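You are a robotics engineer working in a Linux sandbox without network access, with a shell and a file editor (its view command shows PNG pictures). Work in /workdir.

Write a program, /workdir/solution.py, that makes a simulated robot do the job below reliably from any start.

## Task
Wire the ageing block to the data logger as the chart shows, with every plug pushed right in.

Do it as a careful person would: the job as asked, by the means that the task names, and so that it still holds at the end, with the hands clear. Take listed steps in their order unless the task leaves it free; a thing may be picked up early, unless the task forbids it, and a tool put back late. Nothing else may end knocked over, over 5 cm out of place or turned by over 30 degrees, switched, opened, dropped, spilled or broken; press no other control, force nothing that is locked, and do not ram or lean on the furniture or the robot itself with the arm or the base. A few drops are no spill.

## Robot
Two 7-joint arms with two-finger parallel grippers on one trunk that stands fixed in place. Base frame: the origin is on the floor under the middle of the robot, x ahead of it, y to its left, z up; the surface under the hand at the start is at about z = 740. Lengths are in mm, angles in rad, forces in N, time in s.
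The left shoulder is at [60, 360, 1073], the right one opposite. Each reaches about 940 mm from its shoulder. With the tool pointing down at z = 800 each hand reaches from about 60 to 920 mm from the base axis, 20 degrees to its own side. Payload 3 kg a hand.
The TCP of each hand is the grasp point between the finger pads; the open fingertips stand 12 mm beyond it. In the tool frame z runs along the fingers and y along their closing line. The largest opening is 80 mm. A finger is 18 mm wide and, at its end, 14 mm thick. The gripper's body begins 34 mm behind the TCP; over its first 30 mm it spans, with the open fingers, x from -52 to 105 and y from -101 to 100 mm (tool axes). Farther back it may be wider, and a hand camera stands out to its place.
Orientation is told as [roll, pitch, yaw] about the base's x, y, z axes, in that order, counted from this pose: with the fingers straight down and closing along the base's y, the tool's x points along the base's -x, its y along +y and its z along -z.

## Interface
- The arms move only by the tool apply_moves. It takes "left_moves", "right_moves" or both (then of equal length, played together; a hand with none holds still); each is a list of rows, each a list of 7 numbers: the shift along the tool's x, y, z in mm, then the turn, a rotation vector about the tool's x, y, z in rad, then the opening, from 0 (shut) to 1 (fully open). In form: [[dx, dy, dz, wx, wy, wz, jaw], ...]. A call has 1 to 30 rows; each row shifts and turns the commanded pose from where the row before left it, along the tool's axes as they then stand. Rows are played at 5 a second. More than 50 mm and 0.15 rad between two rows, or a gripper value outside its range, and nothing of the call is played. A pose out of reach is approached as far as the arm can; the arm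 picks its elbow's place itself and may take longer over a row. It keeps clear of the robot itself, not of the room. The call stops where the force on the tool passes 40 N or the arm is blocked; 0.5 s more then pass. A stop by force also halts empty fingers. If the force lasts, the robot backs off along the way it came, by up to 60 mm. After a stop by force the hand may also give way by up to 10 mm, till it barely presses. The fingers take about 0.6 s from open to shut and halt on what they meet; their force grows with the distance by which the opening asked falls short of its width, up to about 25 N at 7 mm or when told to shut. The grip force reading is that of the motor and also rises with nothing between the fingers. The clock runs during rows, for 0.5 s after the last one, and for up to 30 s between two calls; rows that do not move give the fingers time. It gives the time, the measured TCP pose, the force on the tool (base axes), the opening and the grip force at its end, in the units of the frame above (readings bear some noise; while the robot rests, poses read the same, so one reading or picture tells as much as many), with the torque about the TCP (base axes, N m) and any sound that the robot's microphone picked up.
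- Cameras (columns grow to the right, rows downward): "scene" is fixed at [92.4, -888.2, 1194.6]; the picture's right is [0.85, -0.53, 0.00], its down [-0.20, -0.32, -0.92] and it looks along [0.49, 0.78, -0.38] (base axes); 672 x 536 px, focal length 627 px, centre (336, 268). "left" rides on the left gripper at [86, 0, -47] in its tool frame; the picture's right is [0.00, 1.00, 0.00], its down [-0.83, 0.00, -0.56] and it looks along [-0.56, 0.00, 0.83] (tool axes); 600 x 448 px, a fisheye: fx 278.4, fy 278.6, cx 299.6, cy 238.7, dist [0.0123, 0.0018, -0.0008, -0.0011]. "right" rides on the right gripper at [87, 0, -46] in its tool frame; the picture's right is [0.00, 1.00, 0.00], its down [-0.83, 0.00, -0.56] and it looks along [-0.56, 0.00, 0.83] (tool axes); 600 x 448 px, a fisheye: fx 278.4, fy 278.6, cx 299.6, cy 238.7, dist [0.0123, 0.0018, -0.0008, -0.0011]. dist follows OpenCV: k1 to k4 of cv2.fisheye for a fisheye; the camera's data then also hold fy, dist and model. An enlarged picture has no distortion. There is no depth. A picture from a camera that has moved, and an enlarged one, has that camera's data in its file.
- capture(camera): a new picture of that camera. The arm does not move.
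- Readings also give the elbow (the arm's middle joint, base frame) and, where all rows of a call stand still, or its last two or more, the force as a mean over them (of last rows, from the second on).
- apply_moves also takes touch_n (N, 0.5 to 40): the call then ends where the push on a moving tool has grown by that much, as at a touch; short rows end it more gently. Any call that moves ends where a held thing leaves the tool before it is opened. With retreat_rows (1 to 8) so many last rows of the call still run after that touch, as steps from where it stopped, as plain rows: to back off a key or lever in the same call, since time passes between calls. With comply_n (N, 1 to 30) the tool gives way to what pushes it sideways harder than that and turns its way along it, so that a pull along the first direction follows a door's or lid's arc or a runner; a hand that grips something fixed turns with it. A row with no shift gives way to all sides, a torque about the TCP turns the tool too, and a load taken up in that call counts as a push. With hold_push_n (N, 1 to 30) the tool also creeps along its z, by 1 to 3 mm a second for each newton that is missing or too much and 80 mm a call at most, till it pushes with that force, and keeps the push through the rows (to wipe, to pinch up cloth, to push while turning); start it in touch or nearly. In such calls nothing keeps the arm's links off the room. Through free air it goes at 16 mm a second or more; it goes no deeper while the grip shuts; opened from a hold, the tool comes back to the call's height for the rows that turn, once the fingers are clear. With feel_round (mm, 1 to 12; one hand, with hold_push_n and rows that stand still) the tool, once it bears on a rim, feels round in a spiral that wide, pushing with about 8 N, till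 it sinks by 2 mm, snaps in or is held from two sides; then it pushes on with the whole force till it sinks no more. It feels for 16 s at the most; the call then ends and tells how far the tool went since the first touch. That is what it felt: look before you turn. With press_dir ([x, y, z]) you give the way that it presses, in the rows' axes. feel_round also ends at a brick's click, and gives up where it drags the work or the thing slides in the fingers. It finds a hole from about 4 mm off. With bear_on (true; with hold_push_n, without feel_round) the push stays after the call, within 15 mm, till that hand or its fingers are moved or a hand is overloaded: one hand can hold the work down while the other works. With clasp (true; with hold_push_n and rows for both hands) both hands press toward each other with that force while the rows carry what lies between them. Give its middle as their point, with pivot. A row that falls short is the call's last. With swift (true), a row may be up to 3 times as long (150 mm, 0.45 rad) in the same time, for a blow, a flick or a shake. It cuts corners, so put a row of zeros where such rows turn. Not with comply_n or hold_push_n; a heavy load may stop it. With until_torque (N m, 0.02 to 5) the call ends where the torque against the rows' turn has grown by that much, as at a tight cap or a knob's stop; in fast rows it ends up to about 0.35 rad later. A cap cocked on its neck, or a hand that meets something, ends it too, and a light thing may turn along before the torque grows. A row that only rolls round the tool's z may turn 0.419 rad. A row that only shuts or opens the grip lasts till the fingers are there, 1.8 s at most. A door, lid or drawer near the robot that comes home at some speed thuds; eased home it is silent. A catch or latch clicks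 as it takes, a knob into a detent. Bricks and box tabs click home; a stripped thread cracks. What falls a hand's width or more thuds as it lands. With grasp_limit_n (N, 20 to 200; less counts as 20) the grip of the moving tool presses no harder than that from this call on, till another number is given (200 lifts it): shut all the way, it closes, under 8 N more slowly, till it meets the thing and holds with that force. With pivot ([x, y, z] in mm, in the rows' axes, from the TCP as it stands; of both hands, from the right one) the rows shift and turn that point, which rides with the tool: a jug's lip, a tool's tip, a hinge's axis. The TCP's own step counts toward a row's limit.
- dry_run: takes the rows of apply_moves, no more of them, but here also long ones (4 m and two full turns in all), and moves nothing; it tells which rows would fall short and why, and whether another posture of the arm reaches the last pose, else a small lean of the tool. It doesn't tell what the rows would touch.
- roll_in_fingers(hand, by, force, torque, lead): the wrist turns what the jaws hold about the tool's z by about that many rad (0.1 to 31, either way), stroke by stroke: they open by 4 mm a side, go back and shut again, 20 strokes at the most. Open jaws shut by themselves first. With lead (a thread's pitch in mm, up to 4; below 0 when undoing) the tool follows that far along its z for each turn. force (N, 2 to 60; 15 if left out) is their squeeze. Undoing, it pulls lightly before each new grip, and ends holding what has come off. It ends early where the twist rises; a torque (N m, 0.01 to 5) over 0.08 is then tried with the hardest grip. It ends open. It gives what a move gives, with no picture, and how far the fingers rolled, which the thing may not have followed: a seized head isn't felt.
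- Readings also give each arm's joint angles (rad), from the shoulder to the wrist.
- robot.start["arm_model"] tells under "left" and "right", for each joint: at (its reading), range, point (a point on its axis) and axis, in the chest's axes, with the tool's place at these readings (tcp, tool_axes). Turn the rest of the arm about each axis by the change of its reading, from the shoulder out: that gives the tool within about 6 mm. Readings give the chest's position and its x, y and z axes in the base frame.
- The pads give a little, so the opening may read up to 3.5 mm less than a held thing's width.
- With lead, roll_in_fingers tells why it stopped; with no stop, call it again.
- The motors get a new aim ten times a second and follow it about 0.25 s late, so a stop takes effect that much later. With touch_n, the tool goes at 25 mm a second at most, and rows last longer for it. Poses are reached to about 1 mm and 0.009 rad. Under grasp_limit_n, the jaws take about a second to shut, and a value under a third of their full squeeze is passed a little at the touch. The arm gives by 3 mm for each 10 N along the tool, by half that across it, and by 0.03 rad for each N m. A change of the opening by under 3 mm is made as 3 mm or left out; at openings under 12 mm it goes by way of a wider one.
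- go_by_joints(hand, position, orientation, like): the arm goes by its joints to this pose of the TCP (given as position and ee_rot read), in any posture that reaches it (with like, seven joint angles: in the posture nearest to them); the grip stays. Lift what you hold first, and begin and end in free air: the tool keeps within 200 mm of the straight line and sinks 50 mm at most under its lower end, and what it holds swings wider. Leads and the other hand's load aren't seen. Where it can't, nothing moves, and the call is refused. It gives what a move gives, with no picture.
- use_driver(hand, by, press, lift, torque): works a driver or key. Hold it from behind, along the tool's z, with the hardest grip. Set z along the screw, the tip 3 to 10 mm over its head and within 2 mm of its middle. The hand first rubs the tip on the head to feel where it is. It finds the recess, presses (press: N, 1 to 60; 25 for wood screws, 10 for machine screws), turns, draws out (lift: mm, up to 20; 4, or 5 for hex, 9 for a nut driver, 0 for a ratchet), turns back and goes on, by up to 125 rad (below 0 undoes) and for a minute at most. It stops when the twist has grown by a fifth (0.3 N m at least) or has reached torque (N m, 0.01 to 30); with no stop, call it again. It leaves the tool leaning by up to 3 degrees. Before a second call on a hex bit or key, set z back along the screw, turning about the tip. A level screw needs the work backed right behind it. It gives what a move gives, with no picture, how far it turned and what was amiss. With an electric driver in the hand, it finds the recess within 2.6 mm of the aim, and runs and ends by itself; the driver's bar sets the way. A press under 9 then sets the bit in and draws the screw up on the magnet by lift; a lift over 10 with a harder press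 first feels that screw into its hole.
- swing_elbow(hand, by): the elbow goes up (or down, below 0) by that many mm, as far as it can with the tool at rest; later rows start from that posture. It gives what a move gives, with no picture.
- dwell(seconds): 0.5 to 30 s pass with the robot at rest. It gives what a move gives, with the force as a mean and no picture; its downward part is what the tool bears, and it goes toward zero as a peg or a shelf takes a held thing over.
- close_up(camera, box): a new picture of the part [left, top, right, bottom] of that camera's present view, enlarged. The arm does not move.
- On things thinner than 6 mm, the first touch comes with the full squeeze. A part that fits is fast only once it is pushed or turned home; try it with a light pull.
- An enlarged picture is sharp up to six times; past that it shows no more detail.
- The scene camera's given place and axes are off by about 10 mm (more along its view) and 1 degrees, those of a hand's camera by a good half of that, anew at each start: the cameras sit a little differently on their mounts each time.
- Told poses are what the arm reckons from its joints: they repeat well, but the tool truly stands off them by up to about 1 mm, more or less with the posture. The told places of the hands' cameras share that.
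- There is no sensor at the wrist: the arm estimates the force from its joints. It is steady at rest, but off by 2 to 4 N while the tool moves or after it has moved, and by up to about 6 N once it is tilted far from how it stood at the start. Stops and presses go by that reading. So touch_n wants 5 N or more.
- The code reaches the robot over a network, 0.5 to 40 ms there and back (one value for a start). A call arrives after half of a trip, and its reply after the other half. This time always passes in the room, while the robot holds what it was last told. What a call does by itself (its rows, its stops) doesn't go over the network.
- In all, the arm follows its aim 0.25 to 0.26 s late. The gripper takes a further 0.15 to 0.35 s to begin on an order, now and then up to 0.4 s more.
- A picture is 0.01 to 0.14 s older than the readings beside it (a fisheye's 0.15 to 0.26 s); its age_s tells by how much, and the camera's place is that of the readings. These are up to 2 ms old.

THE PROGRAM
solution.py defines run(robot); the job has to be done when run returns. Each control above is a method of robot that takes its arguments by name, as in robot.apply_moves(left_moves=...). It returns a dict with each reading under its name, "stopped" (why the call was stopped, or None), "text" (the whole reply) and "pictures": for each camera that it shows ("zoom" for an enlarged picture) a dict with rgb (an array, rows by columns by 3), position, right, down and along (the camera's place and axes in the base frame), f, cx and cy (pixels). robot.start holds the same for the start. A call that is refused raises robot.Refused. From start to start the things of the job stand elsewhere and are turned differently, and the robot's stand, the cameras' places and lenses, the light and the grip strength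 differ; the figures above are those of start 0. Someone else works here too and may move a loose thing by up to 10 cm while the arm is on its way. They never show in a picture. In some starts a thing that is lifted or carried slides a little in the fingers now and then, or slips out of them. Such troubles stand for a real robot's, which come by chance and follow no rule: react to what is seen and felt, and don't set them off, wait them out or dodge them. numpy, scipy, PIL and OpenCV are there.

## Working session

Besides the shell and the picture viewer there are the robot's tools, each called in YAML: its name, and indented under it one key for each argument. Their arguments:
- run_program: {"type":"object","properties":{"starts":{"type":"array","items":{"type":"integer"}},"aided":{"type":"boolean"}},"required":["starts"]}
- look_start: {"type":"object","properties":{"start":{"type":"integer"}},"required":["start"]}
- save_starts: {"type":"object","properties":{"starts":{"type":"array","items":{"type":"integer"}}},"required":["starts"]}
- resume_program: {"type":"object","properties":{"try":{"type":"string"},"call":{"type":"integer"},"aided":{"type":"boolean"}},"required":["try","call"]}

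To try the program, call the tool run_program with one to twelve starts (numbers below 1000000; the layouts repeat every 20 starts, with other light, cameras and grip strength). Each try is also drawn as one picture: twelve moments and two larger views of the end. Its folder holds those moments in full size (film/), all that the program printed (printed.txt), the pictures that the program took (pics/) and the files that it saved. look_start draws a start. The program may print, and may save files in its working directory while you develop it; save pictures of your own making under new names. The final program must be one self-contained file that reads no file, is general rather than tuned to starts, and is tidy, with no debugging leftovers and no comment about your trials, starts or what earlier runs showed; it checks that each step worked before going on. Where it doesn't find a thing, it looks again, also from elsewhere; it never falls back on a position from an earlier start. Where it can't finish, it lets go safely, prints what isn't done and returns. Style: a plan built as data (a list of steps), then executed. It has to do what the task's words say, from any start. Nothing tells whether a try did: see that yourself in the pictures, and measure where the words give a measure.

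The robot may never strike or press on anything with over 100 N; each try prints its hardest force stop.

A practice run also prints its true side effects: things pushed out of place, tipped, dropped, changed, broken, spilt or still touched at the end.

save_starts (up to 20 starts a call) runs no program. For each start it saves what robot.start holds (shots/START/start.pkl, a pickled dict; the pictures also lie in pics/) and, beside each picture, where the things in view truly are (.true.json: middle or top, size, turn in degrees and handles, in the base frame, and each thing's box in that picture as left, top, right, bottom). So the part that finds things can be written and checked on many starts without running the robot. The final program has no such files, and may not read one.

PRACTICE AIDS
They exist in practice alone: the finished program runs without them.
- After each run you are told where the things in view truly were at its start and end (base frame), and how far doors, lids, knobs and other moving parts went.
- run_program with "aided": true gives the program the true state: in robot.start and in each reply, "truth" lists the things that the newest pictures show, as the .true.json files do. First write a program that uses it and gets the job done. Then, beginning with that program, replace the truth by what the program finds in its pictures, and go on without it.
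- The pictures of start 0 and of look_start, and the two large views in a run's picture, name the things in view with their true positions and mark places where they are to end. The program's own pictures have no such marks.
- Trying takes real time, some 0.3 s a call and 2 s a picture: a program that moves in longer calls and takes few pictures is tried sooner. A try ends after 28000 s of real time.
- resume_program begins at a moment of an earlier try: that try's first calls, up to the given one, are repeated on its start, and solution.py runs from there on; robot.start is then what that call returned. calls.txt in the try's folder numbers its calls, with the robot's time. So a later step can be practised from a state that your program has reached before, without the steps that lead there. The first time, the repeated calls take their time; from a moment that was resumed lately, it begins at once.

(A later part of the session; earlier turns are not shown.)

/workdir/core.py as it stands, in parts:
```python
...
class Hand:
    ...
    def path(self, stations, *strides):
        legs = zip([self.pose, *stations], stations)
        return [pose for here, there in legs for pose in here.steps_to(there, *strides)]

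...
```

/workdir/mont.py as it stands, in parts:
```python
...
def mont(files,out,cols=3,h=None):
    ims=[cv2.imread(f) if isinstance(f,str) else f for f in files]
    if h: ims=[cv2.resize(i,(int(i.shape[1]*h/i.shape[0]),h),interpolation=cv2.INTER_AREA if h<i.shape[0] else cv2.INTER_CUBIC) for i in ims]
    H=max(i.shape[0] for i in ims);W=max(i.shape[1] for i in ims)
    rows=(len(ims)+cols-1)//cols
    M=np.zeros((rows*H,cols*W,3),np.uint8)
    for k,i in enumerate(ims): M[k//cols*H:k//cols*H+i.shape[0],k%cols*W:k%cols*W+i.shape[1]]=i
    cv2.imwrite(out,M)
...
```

```bash
cd /workdir && ls runs/054_start207/film; ls runs/054_start207/pics | head; cat runs/054_start207/pics/$(ls runs/054_start207/pics | grep json | sed -n 30p); awk '$2>780 && $2<1000' runs/054_start207/calls.txt | awk '{printf "%s:%s:%s ",$1,$2,substr($4,1,4)}'; cat mont.py; cat ov2.py
```

```text
00_0s.png
01_59s.png
02_147s.png
03_231s.png
04_450s.png
05_695s.png
06_950s.png
07_1174s.png
08_1612s.png
09_1986s.png
10_2575s.png
11_2812s.png
000_left.json
000_left.png
000_right.json
000_right.png
000_scene.json
000_scene.png
005_left.json
005_left.png
007_left.json
007_left.png
{"position": [282.4, -120.0, 985.1], "right": [-0.0024, 1.0, 0.0012], "down": [0.4015, -0.0, 0.9159], "along": [0.9159, 0.0027, -0.4015], "f": 278.4, "cx": 299.6, "cy": 238.7, "fy": 278.6, "dist": [0.0123, 0.0018, -0.0008, -0.0011], "model": "fisheye", "age_s": 0.216}436:780.5:appl 437:780.5:capt 438:783.0:appl 439:783.0:dry_ 440:788.0:appl 441:788.0:capt 442:789.5:appl 443:791.2:appl 444:793.1:appl 445:799.1:appl 446:800.2:appl 447:800.3:capt 448:803.9:appl 449:811.2:appl 450:812.2:appl 451:813.1:appl 452:814.8:appl 453:816.2:appl 454:819.3:appl 455:823.9:go_b 456:823.9:dry_ 457:827.1:appl 458:827.1:capt 459:828.2:dry_ 460:830.8:appl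 461:830.8:capt 462:832.2:appl 463:834.0:appl 464:835.7:appl 465:842.3:appl 466:843.0:appl 467:844.2:appl 468:844.2:capt 469:847.8:appl 470:851.6:appl 471:852.5:appl 472:853.5:appl 473:855.2:appl 474:856.5:appl 475:856.6:dry_ 476:860.1:appl 477:860.2:capt 478:861.8:dry_ 479:864.4:appl 480:864.4:capt 481:866.0:appl 482:868.0:appl 483:869.9:appl 484:876.5:appl 485:877.6:appl 486:878.8:appl 487:878.8:capt 488:882.4:appl 489:892.4:appl 490:893.3:appl 491:894.2:appl 492:895.2:appl 493:897.4:appl 494:898.7:appl 495:902.4:appl 496:905.6:appl 497:905.6:capt 498:907.5:appl 499:907.5:capt 500:909.7:appl 501:909.7:capt 502:912.7:appl 503:916.0:appl 504:916.0:capt 505:919.5:appl 506:919.5:dry_ 507:922.2:appl 508:922.3:capt 509:922.7:dry_ 510:924.7:appl 511:924.7:capt 512:925.4:dry_ 513:929.0:appl 514:929.1:capt 515:930.7:appl 516:932.6:appl 517:934.6:appl 518:935.9:appl 519:939.3:appl 520:941.0:appl 521:942.8:appl 522:944.7:appl 523:945.8:appl 524:947.7:appl 525:947.7:dry_ 526:950.1:appl 527:950.1:capt 528:950.6:dry_ 529:952.9:appl 530:953.7:appl 531:954.7:appl 532:955.5:appl 533:956.5:appl 534:957.4:appl 535:957.5:dry_ 536:959.8:appl 537:959.9:capt 538:960.7:dry_ 539:963.0:appl 540:963.0:capt 541:965.6:appl 542:972.0:go_b 543:972.1:dry_ 544:974.6:appl 545:974.7:capt 546:977.1:appl 547:977.1:dry_ 548:980.5:appl 549:980.5:capt 550:981.8:dry_ 551:985.0:appl 552:985.0:capt 553:988.1:appl 554:988.2:dry_ 555:991.5:appl 556:991.6:capt 557:994.7:appl 558:994.8:dry_ 559:997.3:appl 560:997.4:capt 561:999.9:appl import sys,cv2,numpy as np
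def mont(files,out,cols=3,h=None):
    ims=[cv2.imread(f) if isinstance(f,str) else f for f in files]
    if h: ims=[cv2.resize(i,(int(i.shape[1]*h/i.shape[0]),h),interpolation=cv2.INTER_AREA if h<i.shape[0] else cv2.INTER_CUBIC) for i in ims]
    H=max(i.shape[0] for i in ims);W=max(i.shape[1] for i in ims)
    rows=(len(ims)+cols-1)//cols
    M=np.zeros((rows*H,cols*W,3),np.uint8)
    for k,i in enumerate(ims): M[k//cols*H:k//cols*H+i.shape[0],k%cols*W:k%cols*W+i.shape[1]]=i
    cv2.imwrite(out,M)
if __name__=='__main__':
    mont(sys.argv[4:],sys.argv[1],int(sys.argv[2]),int(sys.argv[3]) or None)
"""ov2.py run:from-to ... : maps with marks, skipping duplicates"""
from ov import *
import re
ims=[]
for a in sys.argv[1:]:
    run,_,rg=a.partition(':'); T=Tr(run); lo,hi=map(int,rg.split('-'))
    lines=open(f'runs/{run}/log.txt').read().split('\n')
    for i,l in enumerate(lines):
        if 'find_plugs/map_round capture' in l and lo<=int(l.split()[0][1:])<=hi:
            n=int(l.split()[0][1:]); im,px=flat(T,n,560,380); txt=''
            for l in lines[i+1:]:
                if 'find_plugs/map_round capture' in l: break
                if l.startswith('  > ') and 'held' not in l and 'expect' not in l:
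                    pts=[[float(x) for x in m.replace(',',' ').split()] for m in re.findall(r'\[([^\]]*)\]',l)]; txt+=' '+l.split()[1]
                    for p in pts: cv2.circle(im,px(p),5,(255,0,255) if 'pull' in l else (255,255,0) if 'pick' in l else (0,0,0),2)
                    if len(pts)>1: cv2.line(im,px(pts[0]),px(pts[1]),(255,0,255),1)
            cv2.putText(im,txt,(4,355),0,.55,(0,255,255),2)
            ims.append(im)
mont(ims[:16],'v/m.png',4 if len(ims)>6 else 3,300 if len(ims)>6 else 0)
```

```bash
cd /workdir && ls runs/054_start207/pics/*.png | xargs -n1 basename | sed -n 1,175p | tr '\n' ' '; python - <<'E'
from mont import mont
import glob,cv2,os
fs=sorted(glob.glob('runs/054_start207/pics/*.png'),key=lambda f:int(os.path.basename(f).split('_')[0]))
sel=[f for f in fs if 495<=int(os.path.basename(f).split('_')[0])<=550]
ims=[]
for f in sel:
    i=cv2.imread(f); cv2.putText(i,os.path.basename(f),(5,25),0,.8,(0,255,255),2); ims.append(i)
mont(ims[:12],'v/m.png',4,330)
E
```

```text
000_left.png 000_right.png 000_scene.png 005_left.png 007_left.png 010_left.png 012_left.png 014_left.png 020_right.png 022_right.png 026_right.png 028_right.png 030_right.png 033_zoom.png 039_left.png 044_right.png 049_left.png 053_left.png 058_right.png 063_left.png 068_right.png 073_left.png 081_left.png 093_right.png 098_left.png 1002_right.png 1007_right.png 1009_right.png 1011_right.png 1013_right.png 1015_right.png 1017_right.png 1022_right.png 1024_right.png 1026_right.png 1028_right.png 1031_right.png 1033_right.png 1037_left.png 1040_left.png 1044_right.png 1048_left.png 1051_left.png 1056_right.png 1060_left.png 1064_right.png 1068_left.png 106_left.png 1072_right.png 1075_right.png 1080_right.png 1082_right.png 1084_right.png 1086_right.png 1089_right.png 1091_right.png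 1096_right.png 1098_right.png 1100_right.png 1102_right.png 1104_right.png 1106_right.png 1110_left.png 1113_left.png 1119_left.png 1121_left.png 1142_left.png 1150_left.png 1153_right.png 1155_right.png 1157_right.png 1159_right.png 1161_right.png 1163_right.png 1165_right.png 116_left.png 1170_right.png 1172_right.png 1174_right.png 1176_right.png 1178_right.png 1180_right.png 1185_right.png 1188_right.png 1190_right.png 1192_right.png 1194_right.png 1196_right.png 1199_left.png 1202_right.png 1204_right.png 1206_right.png 1208_right.png 120_left.png 1210_right.png 1212_right.png 1214_right.png 1219_right.png 1221_right.png 1223_right.png 1225_right.png 1227_right.png 1229_right.png 1234_right.png 1236_right.png 1238_right.png 123_left.png 1240_right.png 1243_right.png 1245_right.png 1248_left.png 1251_right.png 1253_right.png 1255_right.png 1257_right.png 1259_right.png 1261_right.png 1263_right.png 1268_right.png 1270_right.png 1272_right.png 1274_right.png 1276_right.png 1278_right.png 1283_right.png 1285_right.png 1287_right.png 1289_right.png 1291_right.png 1293_right.png 1297_left.png 1300_left.png 1305_right.png 1309_left.png 1312_left.png 1316_right.png 1320_left.png 1324_right.png 1328_left.png 1332_right.png 1335_right.png 1340_right.png 1342_right.png 1344_right.png 1346_right.png 1348_right.png 134_right.png 1350_right.png 1355_right.png 1357_right.png 1359_right.png 1361_right.png 1363_right.png 1365_right.png 1369_left.png 1372_left.png 1377_right.png 1381_left.png 1384_left.png 1389_right.png 138_left.png 1393_left.png 1397_right.png 1401_left.png 1405_right.png 1408_right.png 1413_right.png 1415_right.png 1417_right.png 1419_right.png 1421_right.png 1423_right.png 1428_right.png 142_left.png 1430_right.png 
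```

View /workdir/v/m.png

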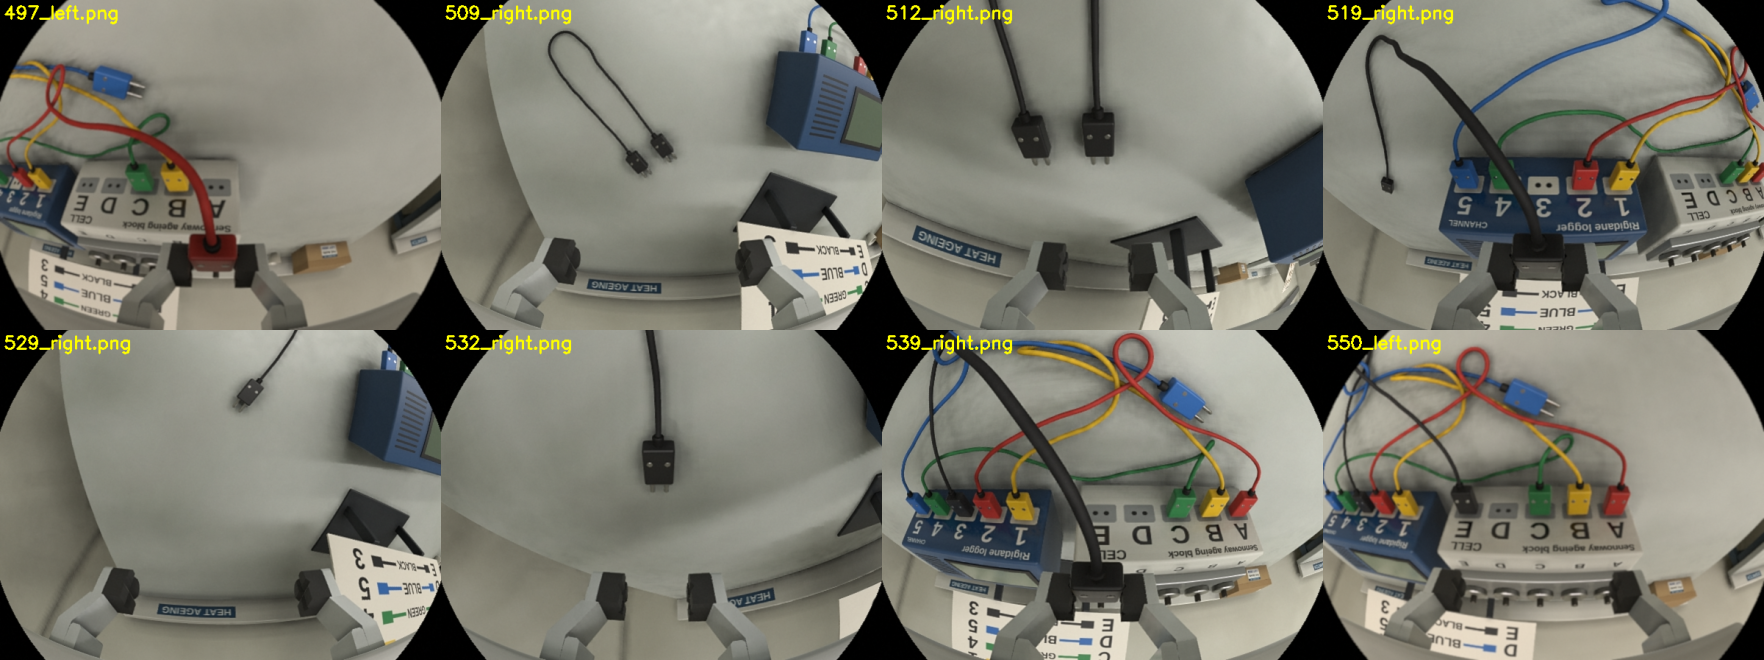

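View /workdir/runs/054_start207/film/06_950s.png

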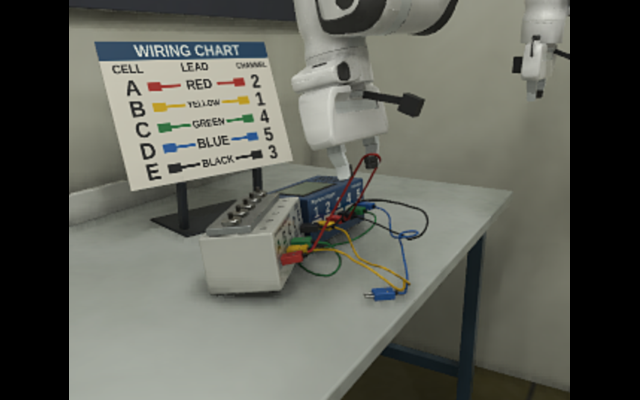

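```bash
cd /workdir && cat > pm.py <<'E'
"""pm.py run from to [step]: montage of a run's pictures"""
from mont import mont
import glob,cv2,os,sys
run,lo,hi=sys.argv[1],int(sys.argv[2]),int(sys.argv[3]); step=int(sys.argv[4]) if len(sys.argv)>4 else 1
num=lambda f:int(os.path.basename(f).split('_')[0])
fs=sorted(glob.glob(f'runs/{run}/pics/*.png'),key=num)
ims=[]
for f in [f for f in fs if lo<=num(f)<=hi][::step]:
    i=cv2.imread(f); cv2.putText(i,os.path.basename(f)[:-4],(5,25),0,.8,(0,255,255),2); ims.append(i)
print(len(ims))
mont(ims[:20],'v/m.png',4 if len(ims)<=12 else 5,330 if len(ims)<=12 else 270)
E
python pm.py 054_start207 551 600
```

```text
10
```

View /workdir/v/m.png

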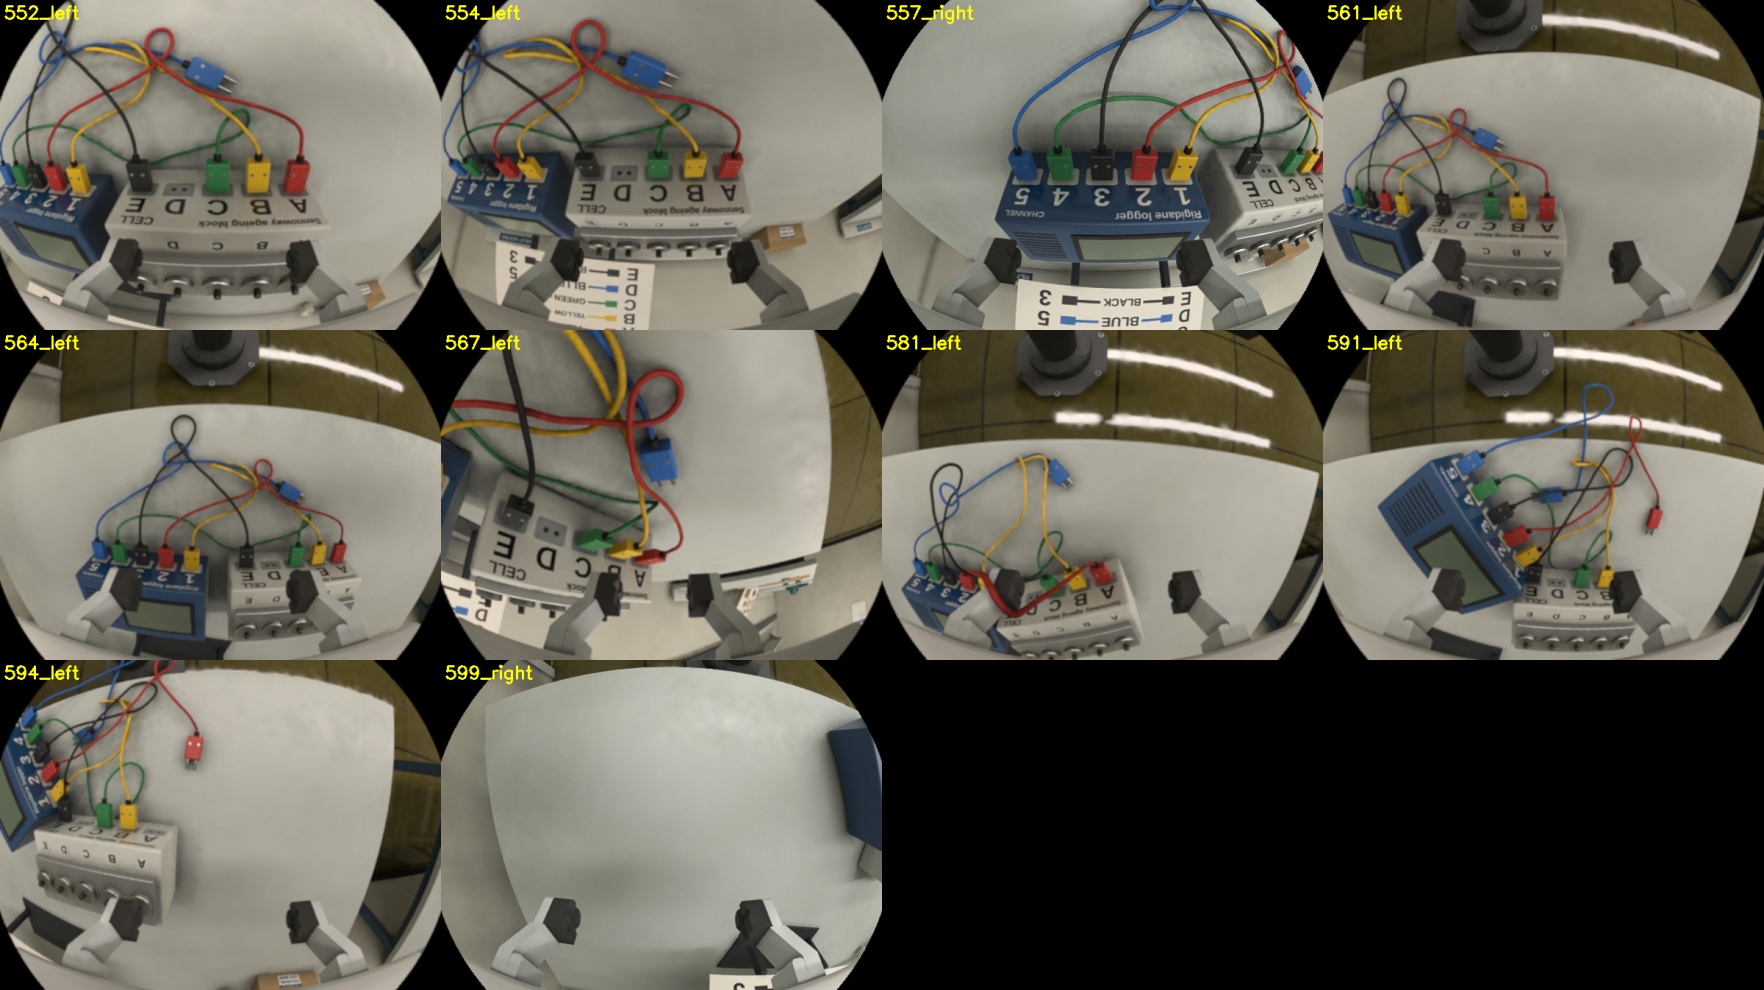

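```bash
cd /workdir && python pm.py 054_start207 330 496
```

```text
18
```

View /workdir/v/m.png

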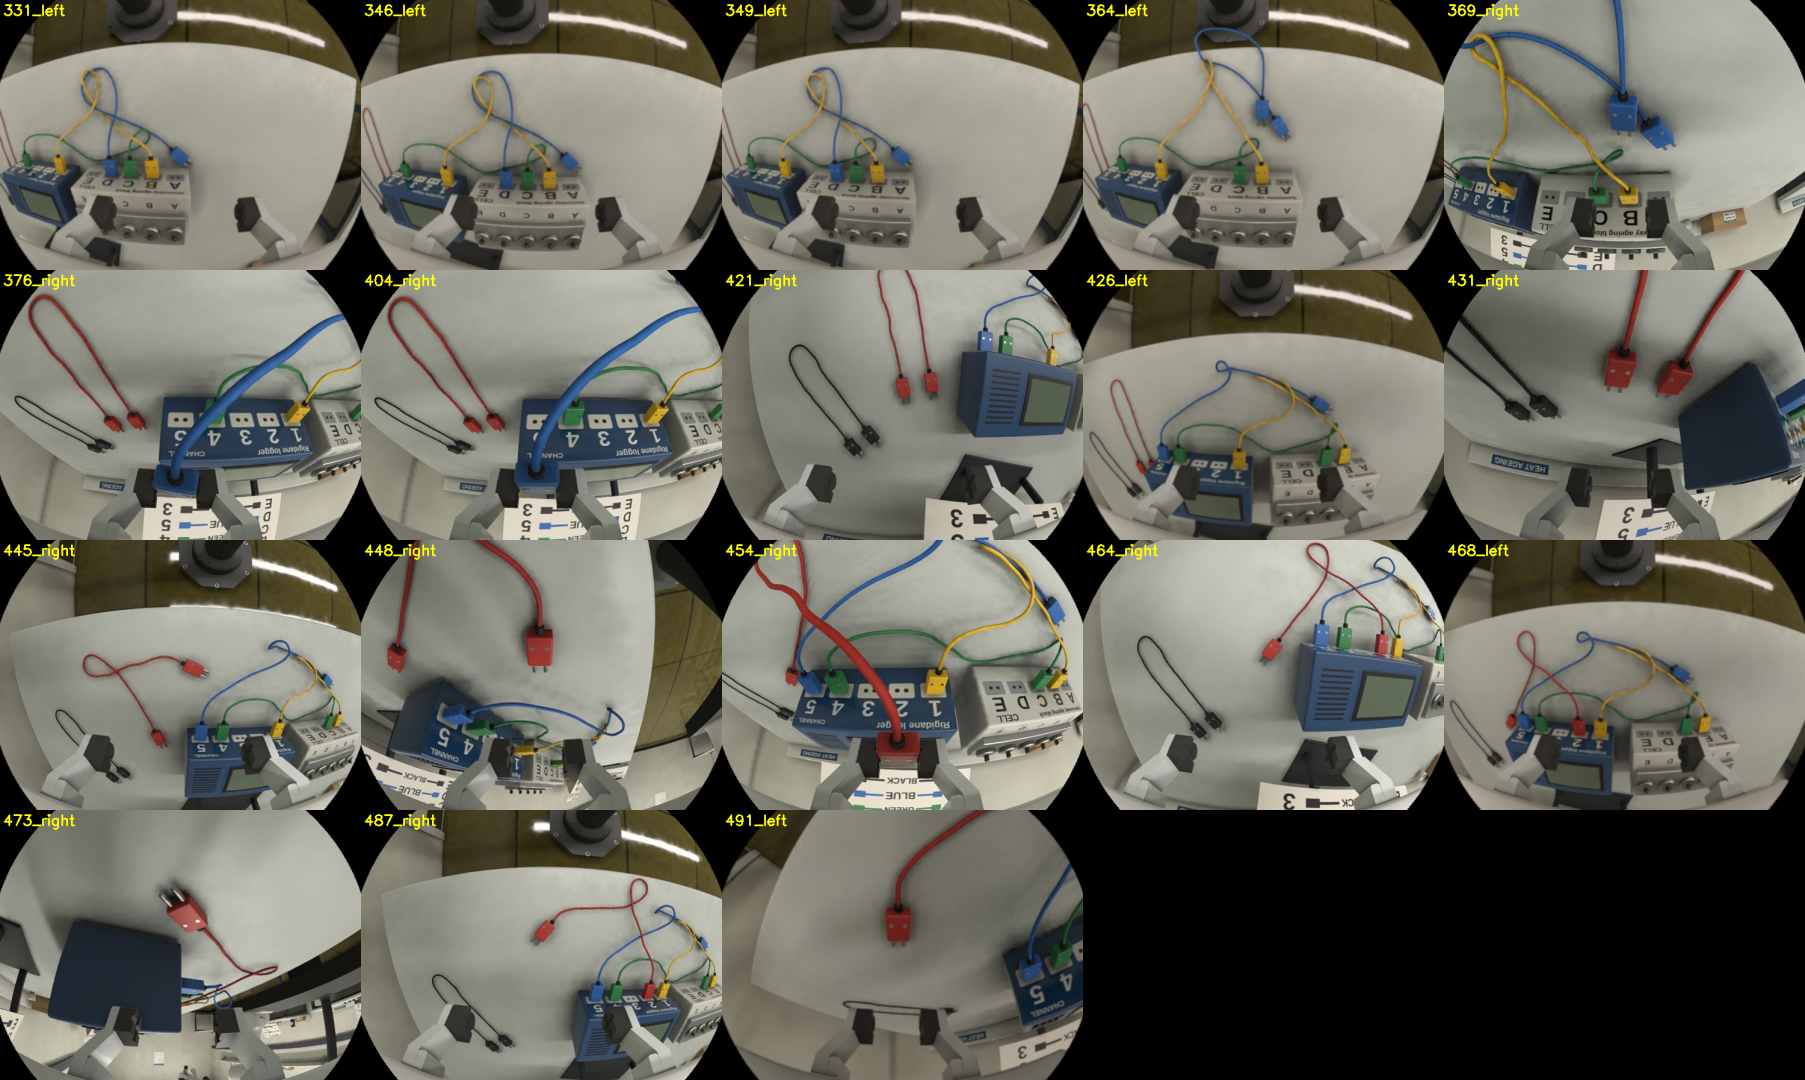

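```bash
cd /workdir && ls runs/054_start204/pics/*.png | xargs -n1 basename | sort -n | head -100 | tr '\n' ' '; python pm.py 054_start204 225 345
```

```text
000_left.png 000_right.png 000_scene.png 005_left.png 007_left.png 010_left.png 012_left.png 014_left.png 020_right.png 023_right.png 026_right.png 028_right.png 030_right.png 033_zoom.png 039_left.png 044_right.png 048_right.png 051_right.png 056_left.png 073_right.png 078_left.png 086_left.png 099_right.png 102_right.png 110_right.png 130_left.png 133_left.png 140_left.png 163_left.png 173_left.png 177_right.png 181_right.png 196_left.png 201_right.png 207_right.png 237_right.png 254_right.png 260_right.png 263_right.png 267_right.png 273_right.png 295_right.png 305_right.png 307_right.png 314_right.png 317_right.png 320_right.png 328_right.png 349_right.png 360_right.png 362_right.png 368_right.png 371_right.png 374_right.png 384_right.png 387_right.png 390_right.png 404_right.png 407_right.png 413_right.png 416_right.png 419_right.png 425_right.png 428_right.png 431_right.png 434_right.png 437_right.png 440_right.png 443_right.png 448_left.png 452_right.png 455_right.png 459_left.png 463_right.png 467_left.png 471_right.png 475_left.png 479_right.png 485_right.png 488_right.png 491_right.png 497_right.png 511_right.png 517_right.png 520_right.png 523_right.png 530_right.png 541_left.png 544_left.png 550_left.png 561_left.png 564_left.png 571_left.png 585_left.png 588_right.png 591_right.png 594_right.png 597_right.png 600_right.png 603_right.png 13
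```

View /workdir/v/m.png

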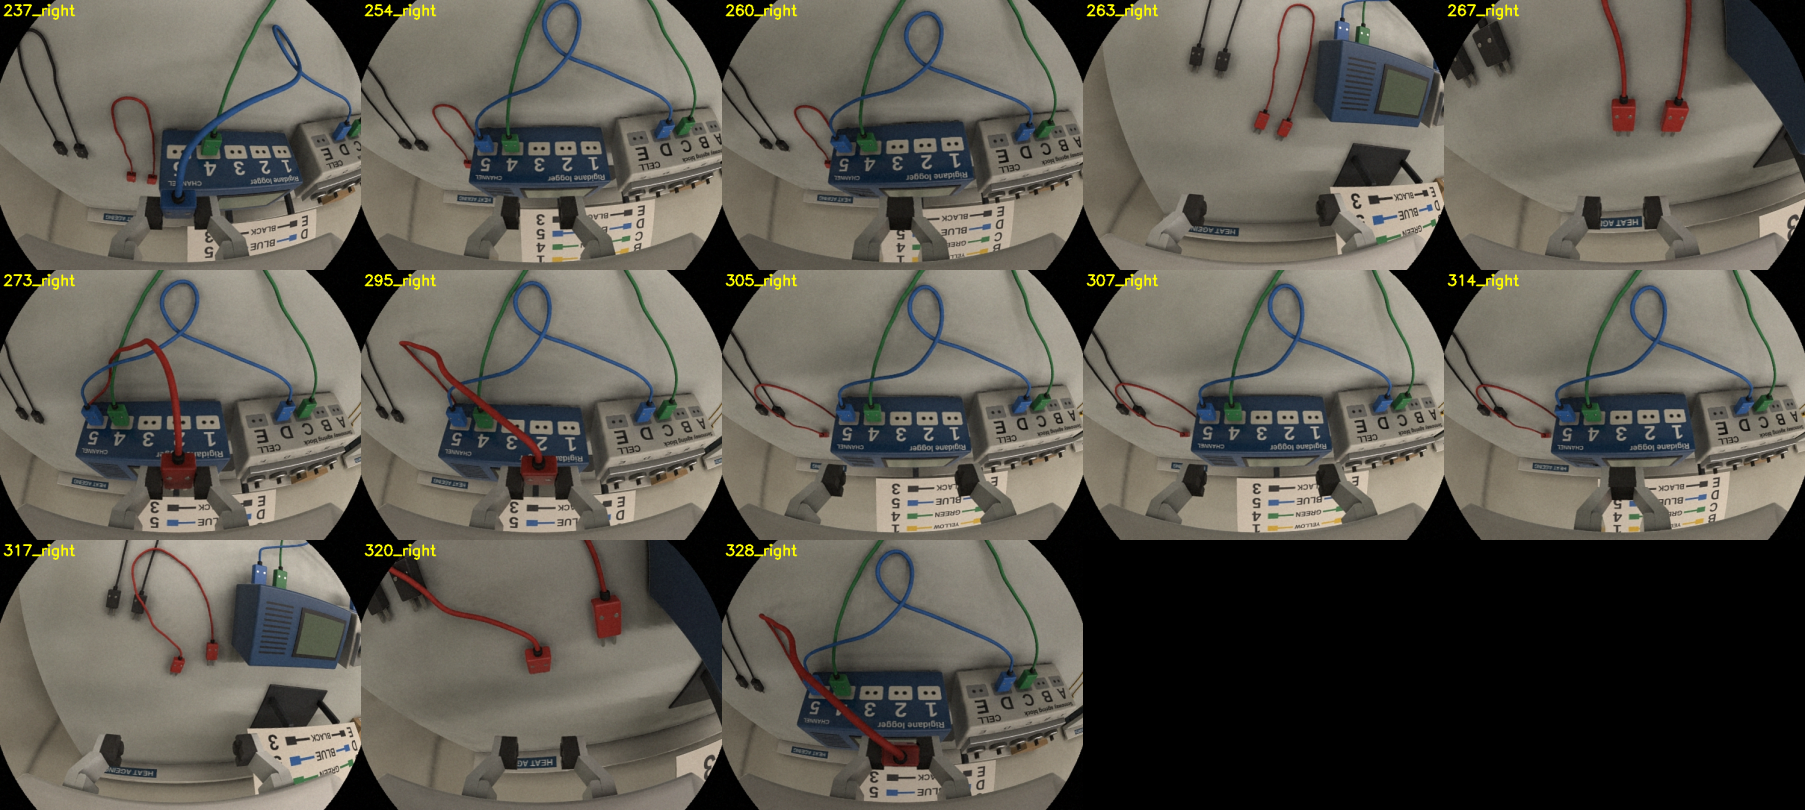

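```bash
cd /workdir && python pm.py 054_start204 345 445
```

```text
21
```

View /workdir/v/m.png

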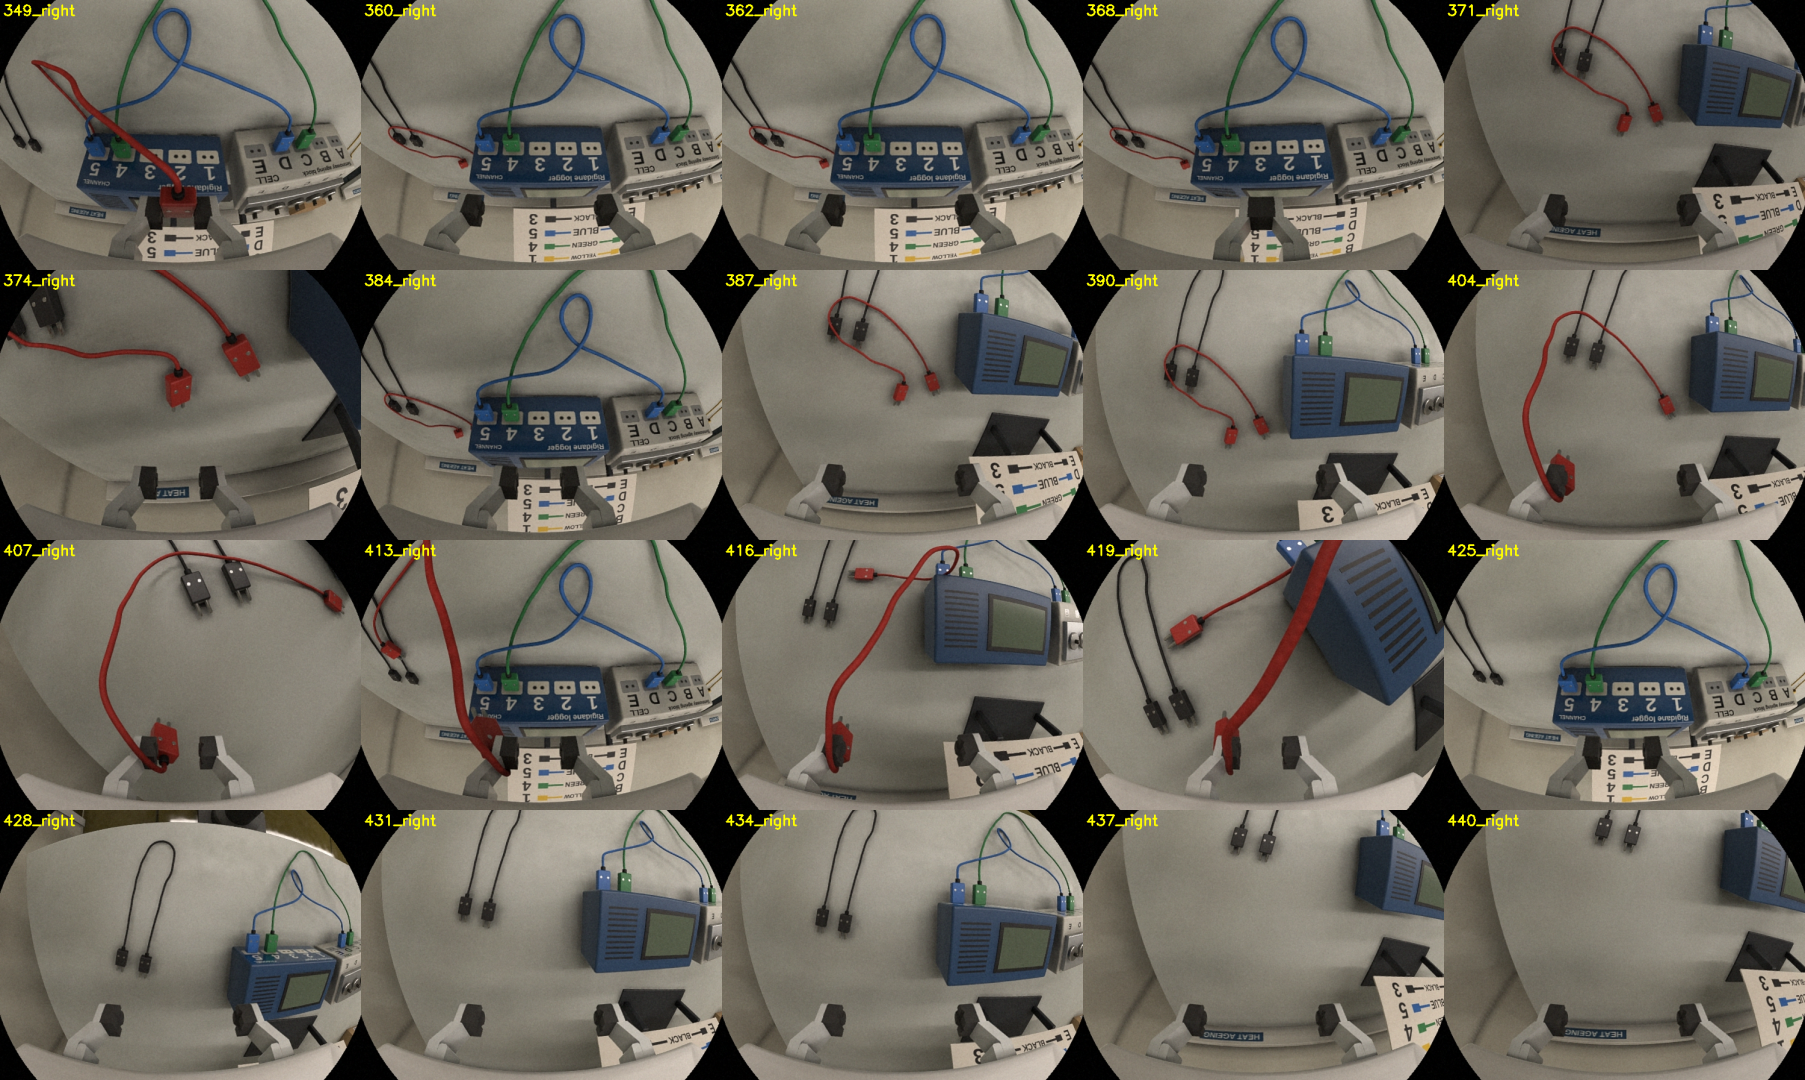

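```bash
cd /workdir && ls runs/054_start211/pics/*.png | xargs -n1 basename | sort -n | tr '\n' ' '; python pm.py 054_start211 40 800 6
```

```text
000_left.png 000_right.png 000_scene.png 005_left.png 007_left.png 010_left.png 012_left.png 014_left.png 020_right.png 023_right.png 026_right.png 028_right.png 030_right.png 033_zoom.png 039_left.png 044_right.png 048_right.png 053_left.png 061_left.png 073_right.png 076_right.png 080_right.png 095_right.png 099_right.png 106_right.png 115_right.png 123_right.png 126_right.png 129_right.png 136_right.png 146_right.png 149_right.png 156_right.png 170_right.png 174_left.png 181_left.png 191_left.png 195_right.png 199_left.png 213_left.png 217_right.png 235_left.png 246_right.png 253_right.png 259_left.png 262_left.png 277_left.png 281_right.png 286_left.png 299_left.png 303_right.png 309_left.png 322_right.png 326_right.png 329_right.png 342_right.png 345_right.png 348_right.png 360_right.png 363_right.png 367_right.png 383_right.png 387_left.png 391_right.png 394_right.png 408_left.png 412_right.png 418_right.png 439_right.png 449_right.png 470_right.png 487_right.png 492_left.png 496_right.png 502_right.png 523_right.png 533_right.png 544_left.png 548_right.png 552_left.png 565_left.png 568_left.png 574_left.png 583_left.png 588_right.png 593_left.png 600_right.png 604_left.png 607_left.png 621_left.png 627_right.png 632_left.png 645_right.png 649_left.png 665_right.png 686_right.png 695_right.png 698_right.png 704_right.png 725_right.png 734_right.png 738_left.png 743_right.png 747_right.png 753_right.png 761_right.png 767_right.png 769_right.png 775_right.png 777_right.png 783_right.png 785_right.png 790_right.png 792_right.png 797_right.png 800_left.png 803_right.png 805_right.png 810_right.png 812_right.png 817_right.png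 819_right.png 825_right.png 829_left.png 832_right.png 834_right.png 839_right.png 841_right.png 846_right.png 848_right.png 853_right.png 856_left.png 859_right.png 861_right.png 866_right.png 868_right.png 874_right.png 876_right.png 881_right.png 884_left.png 887_right.png 17
```

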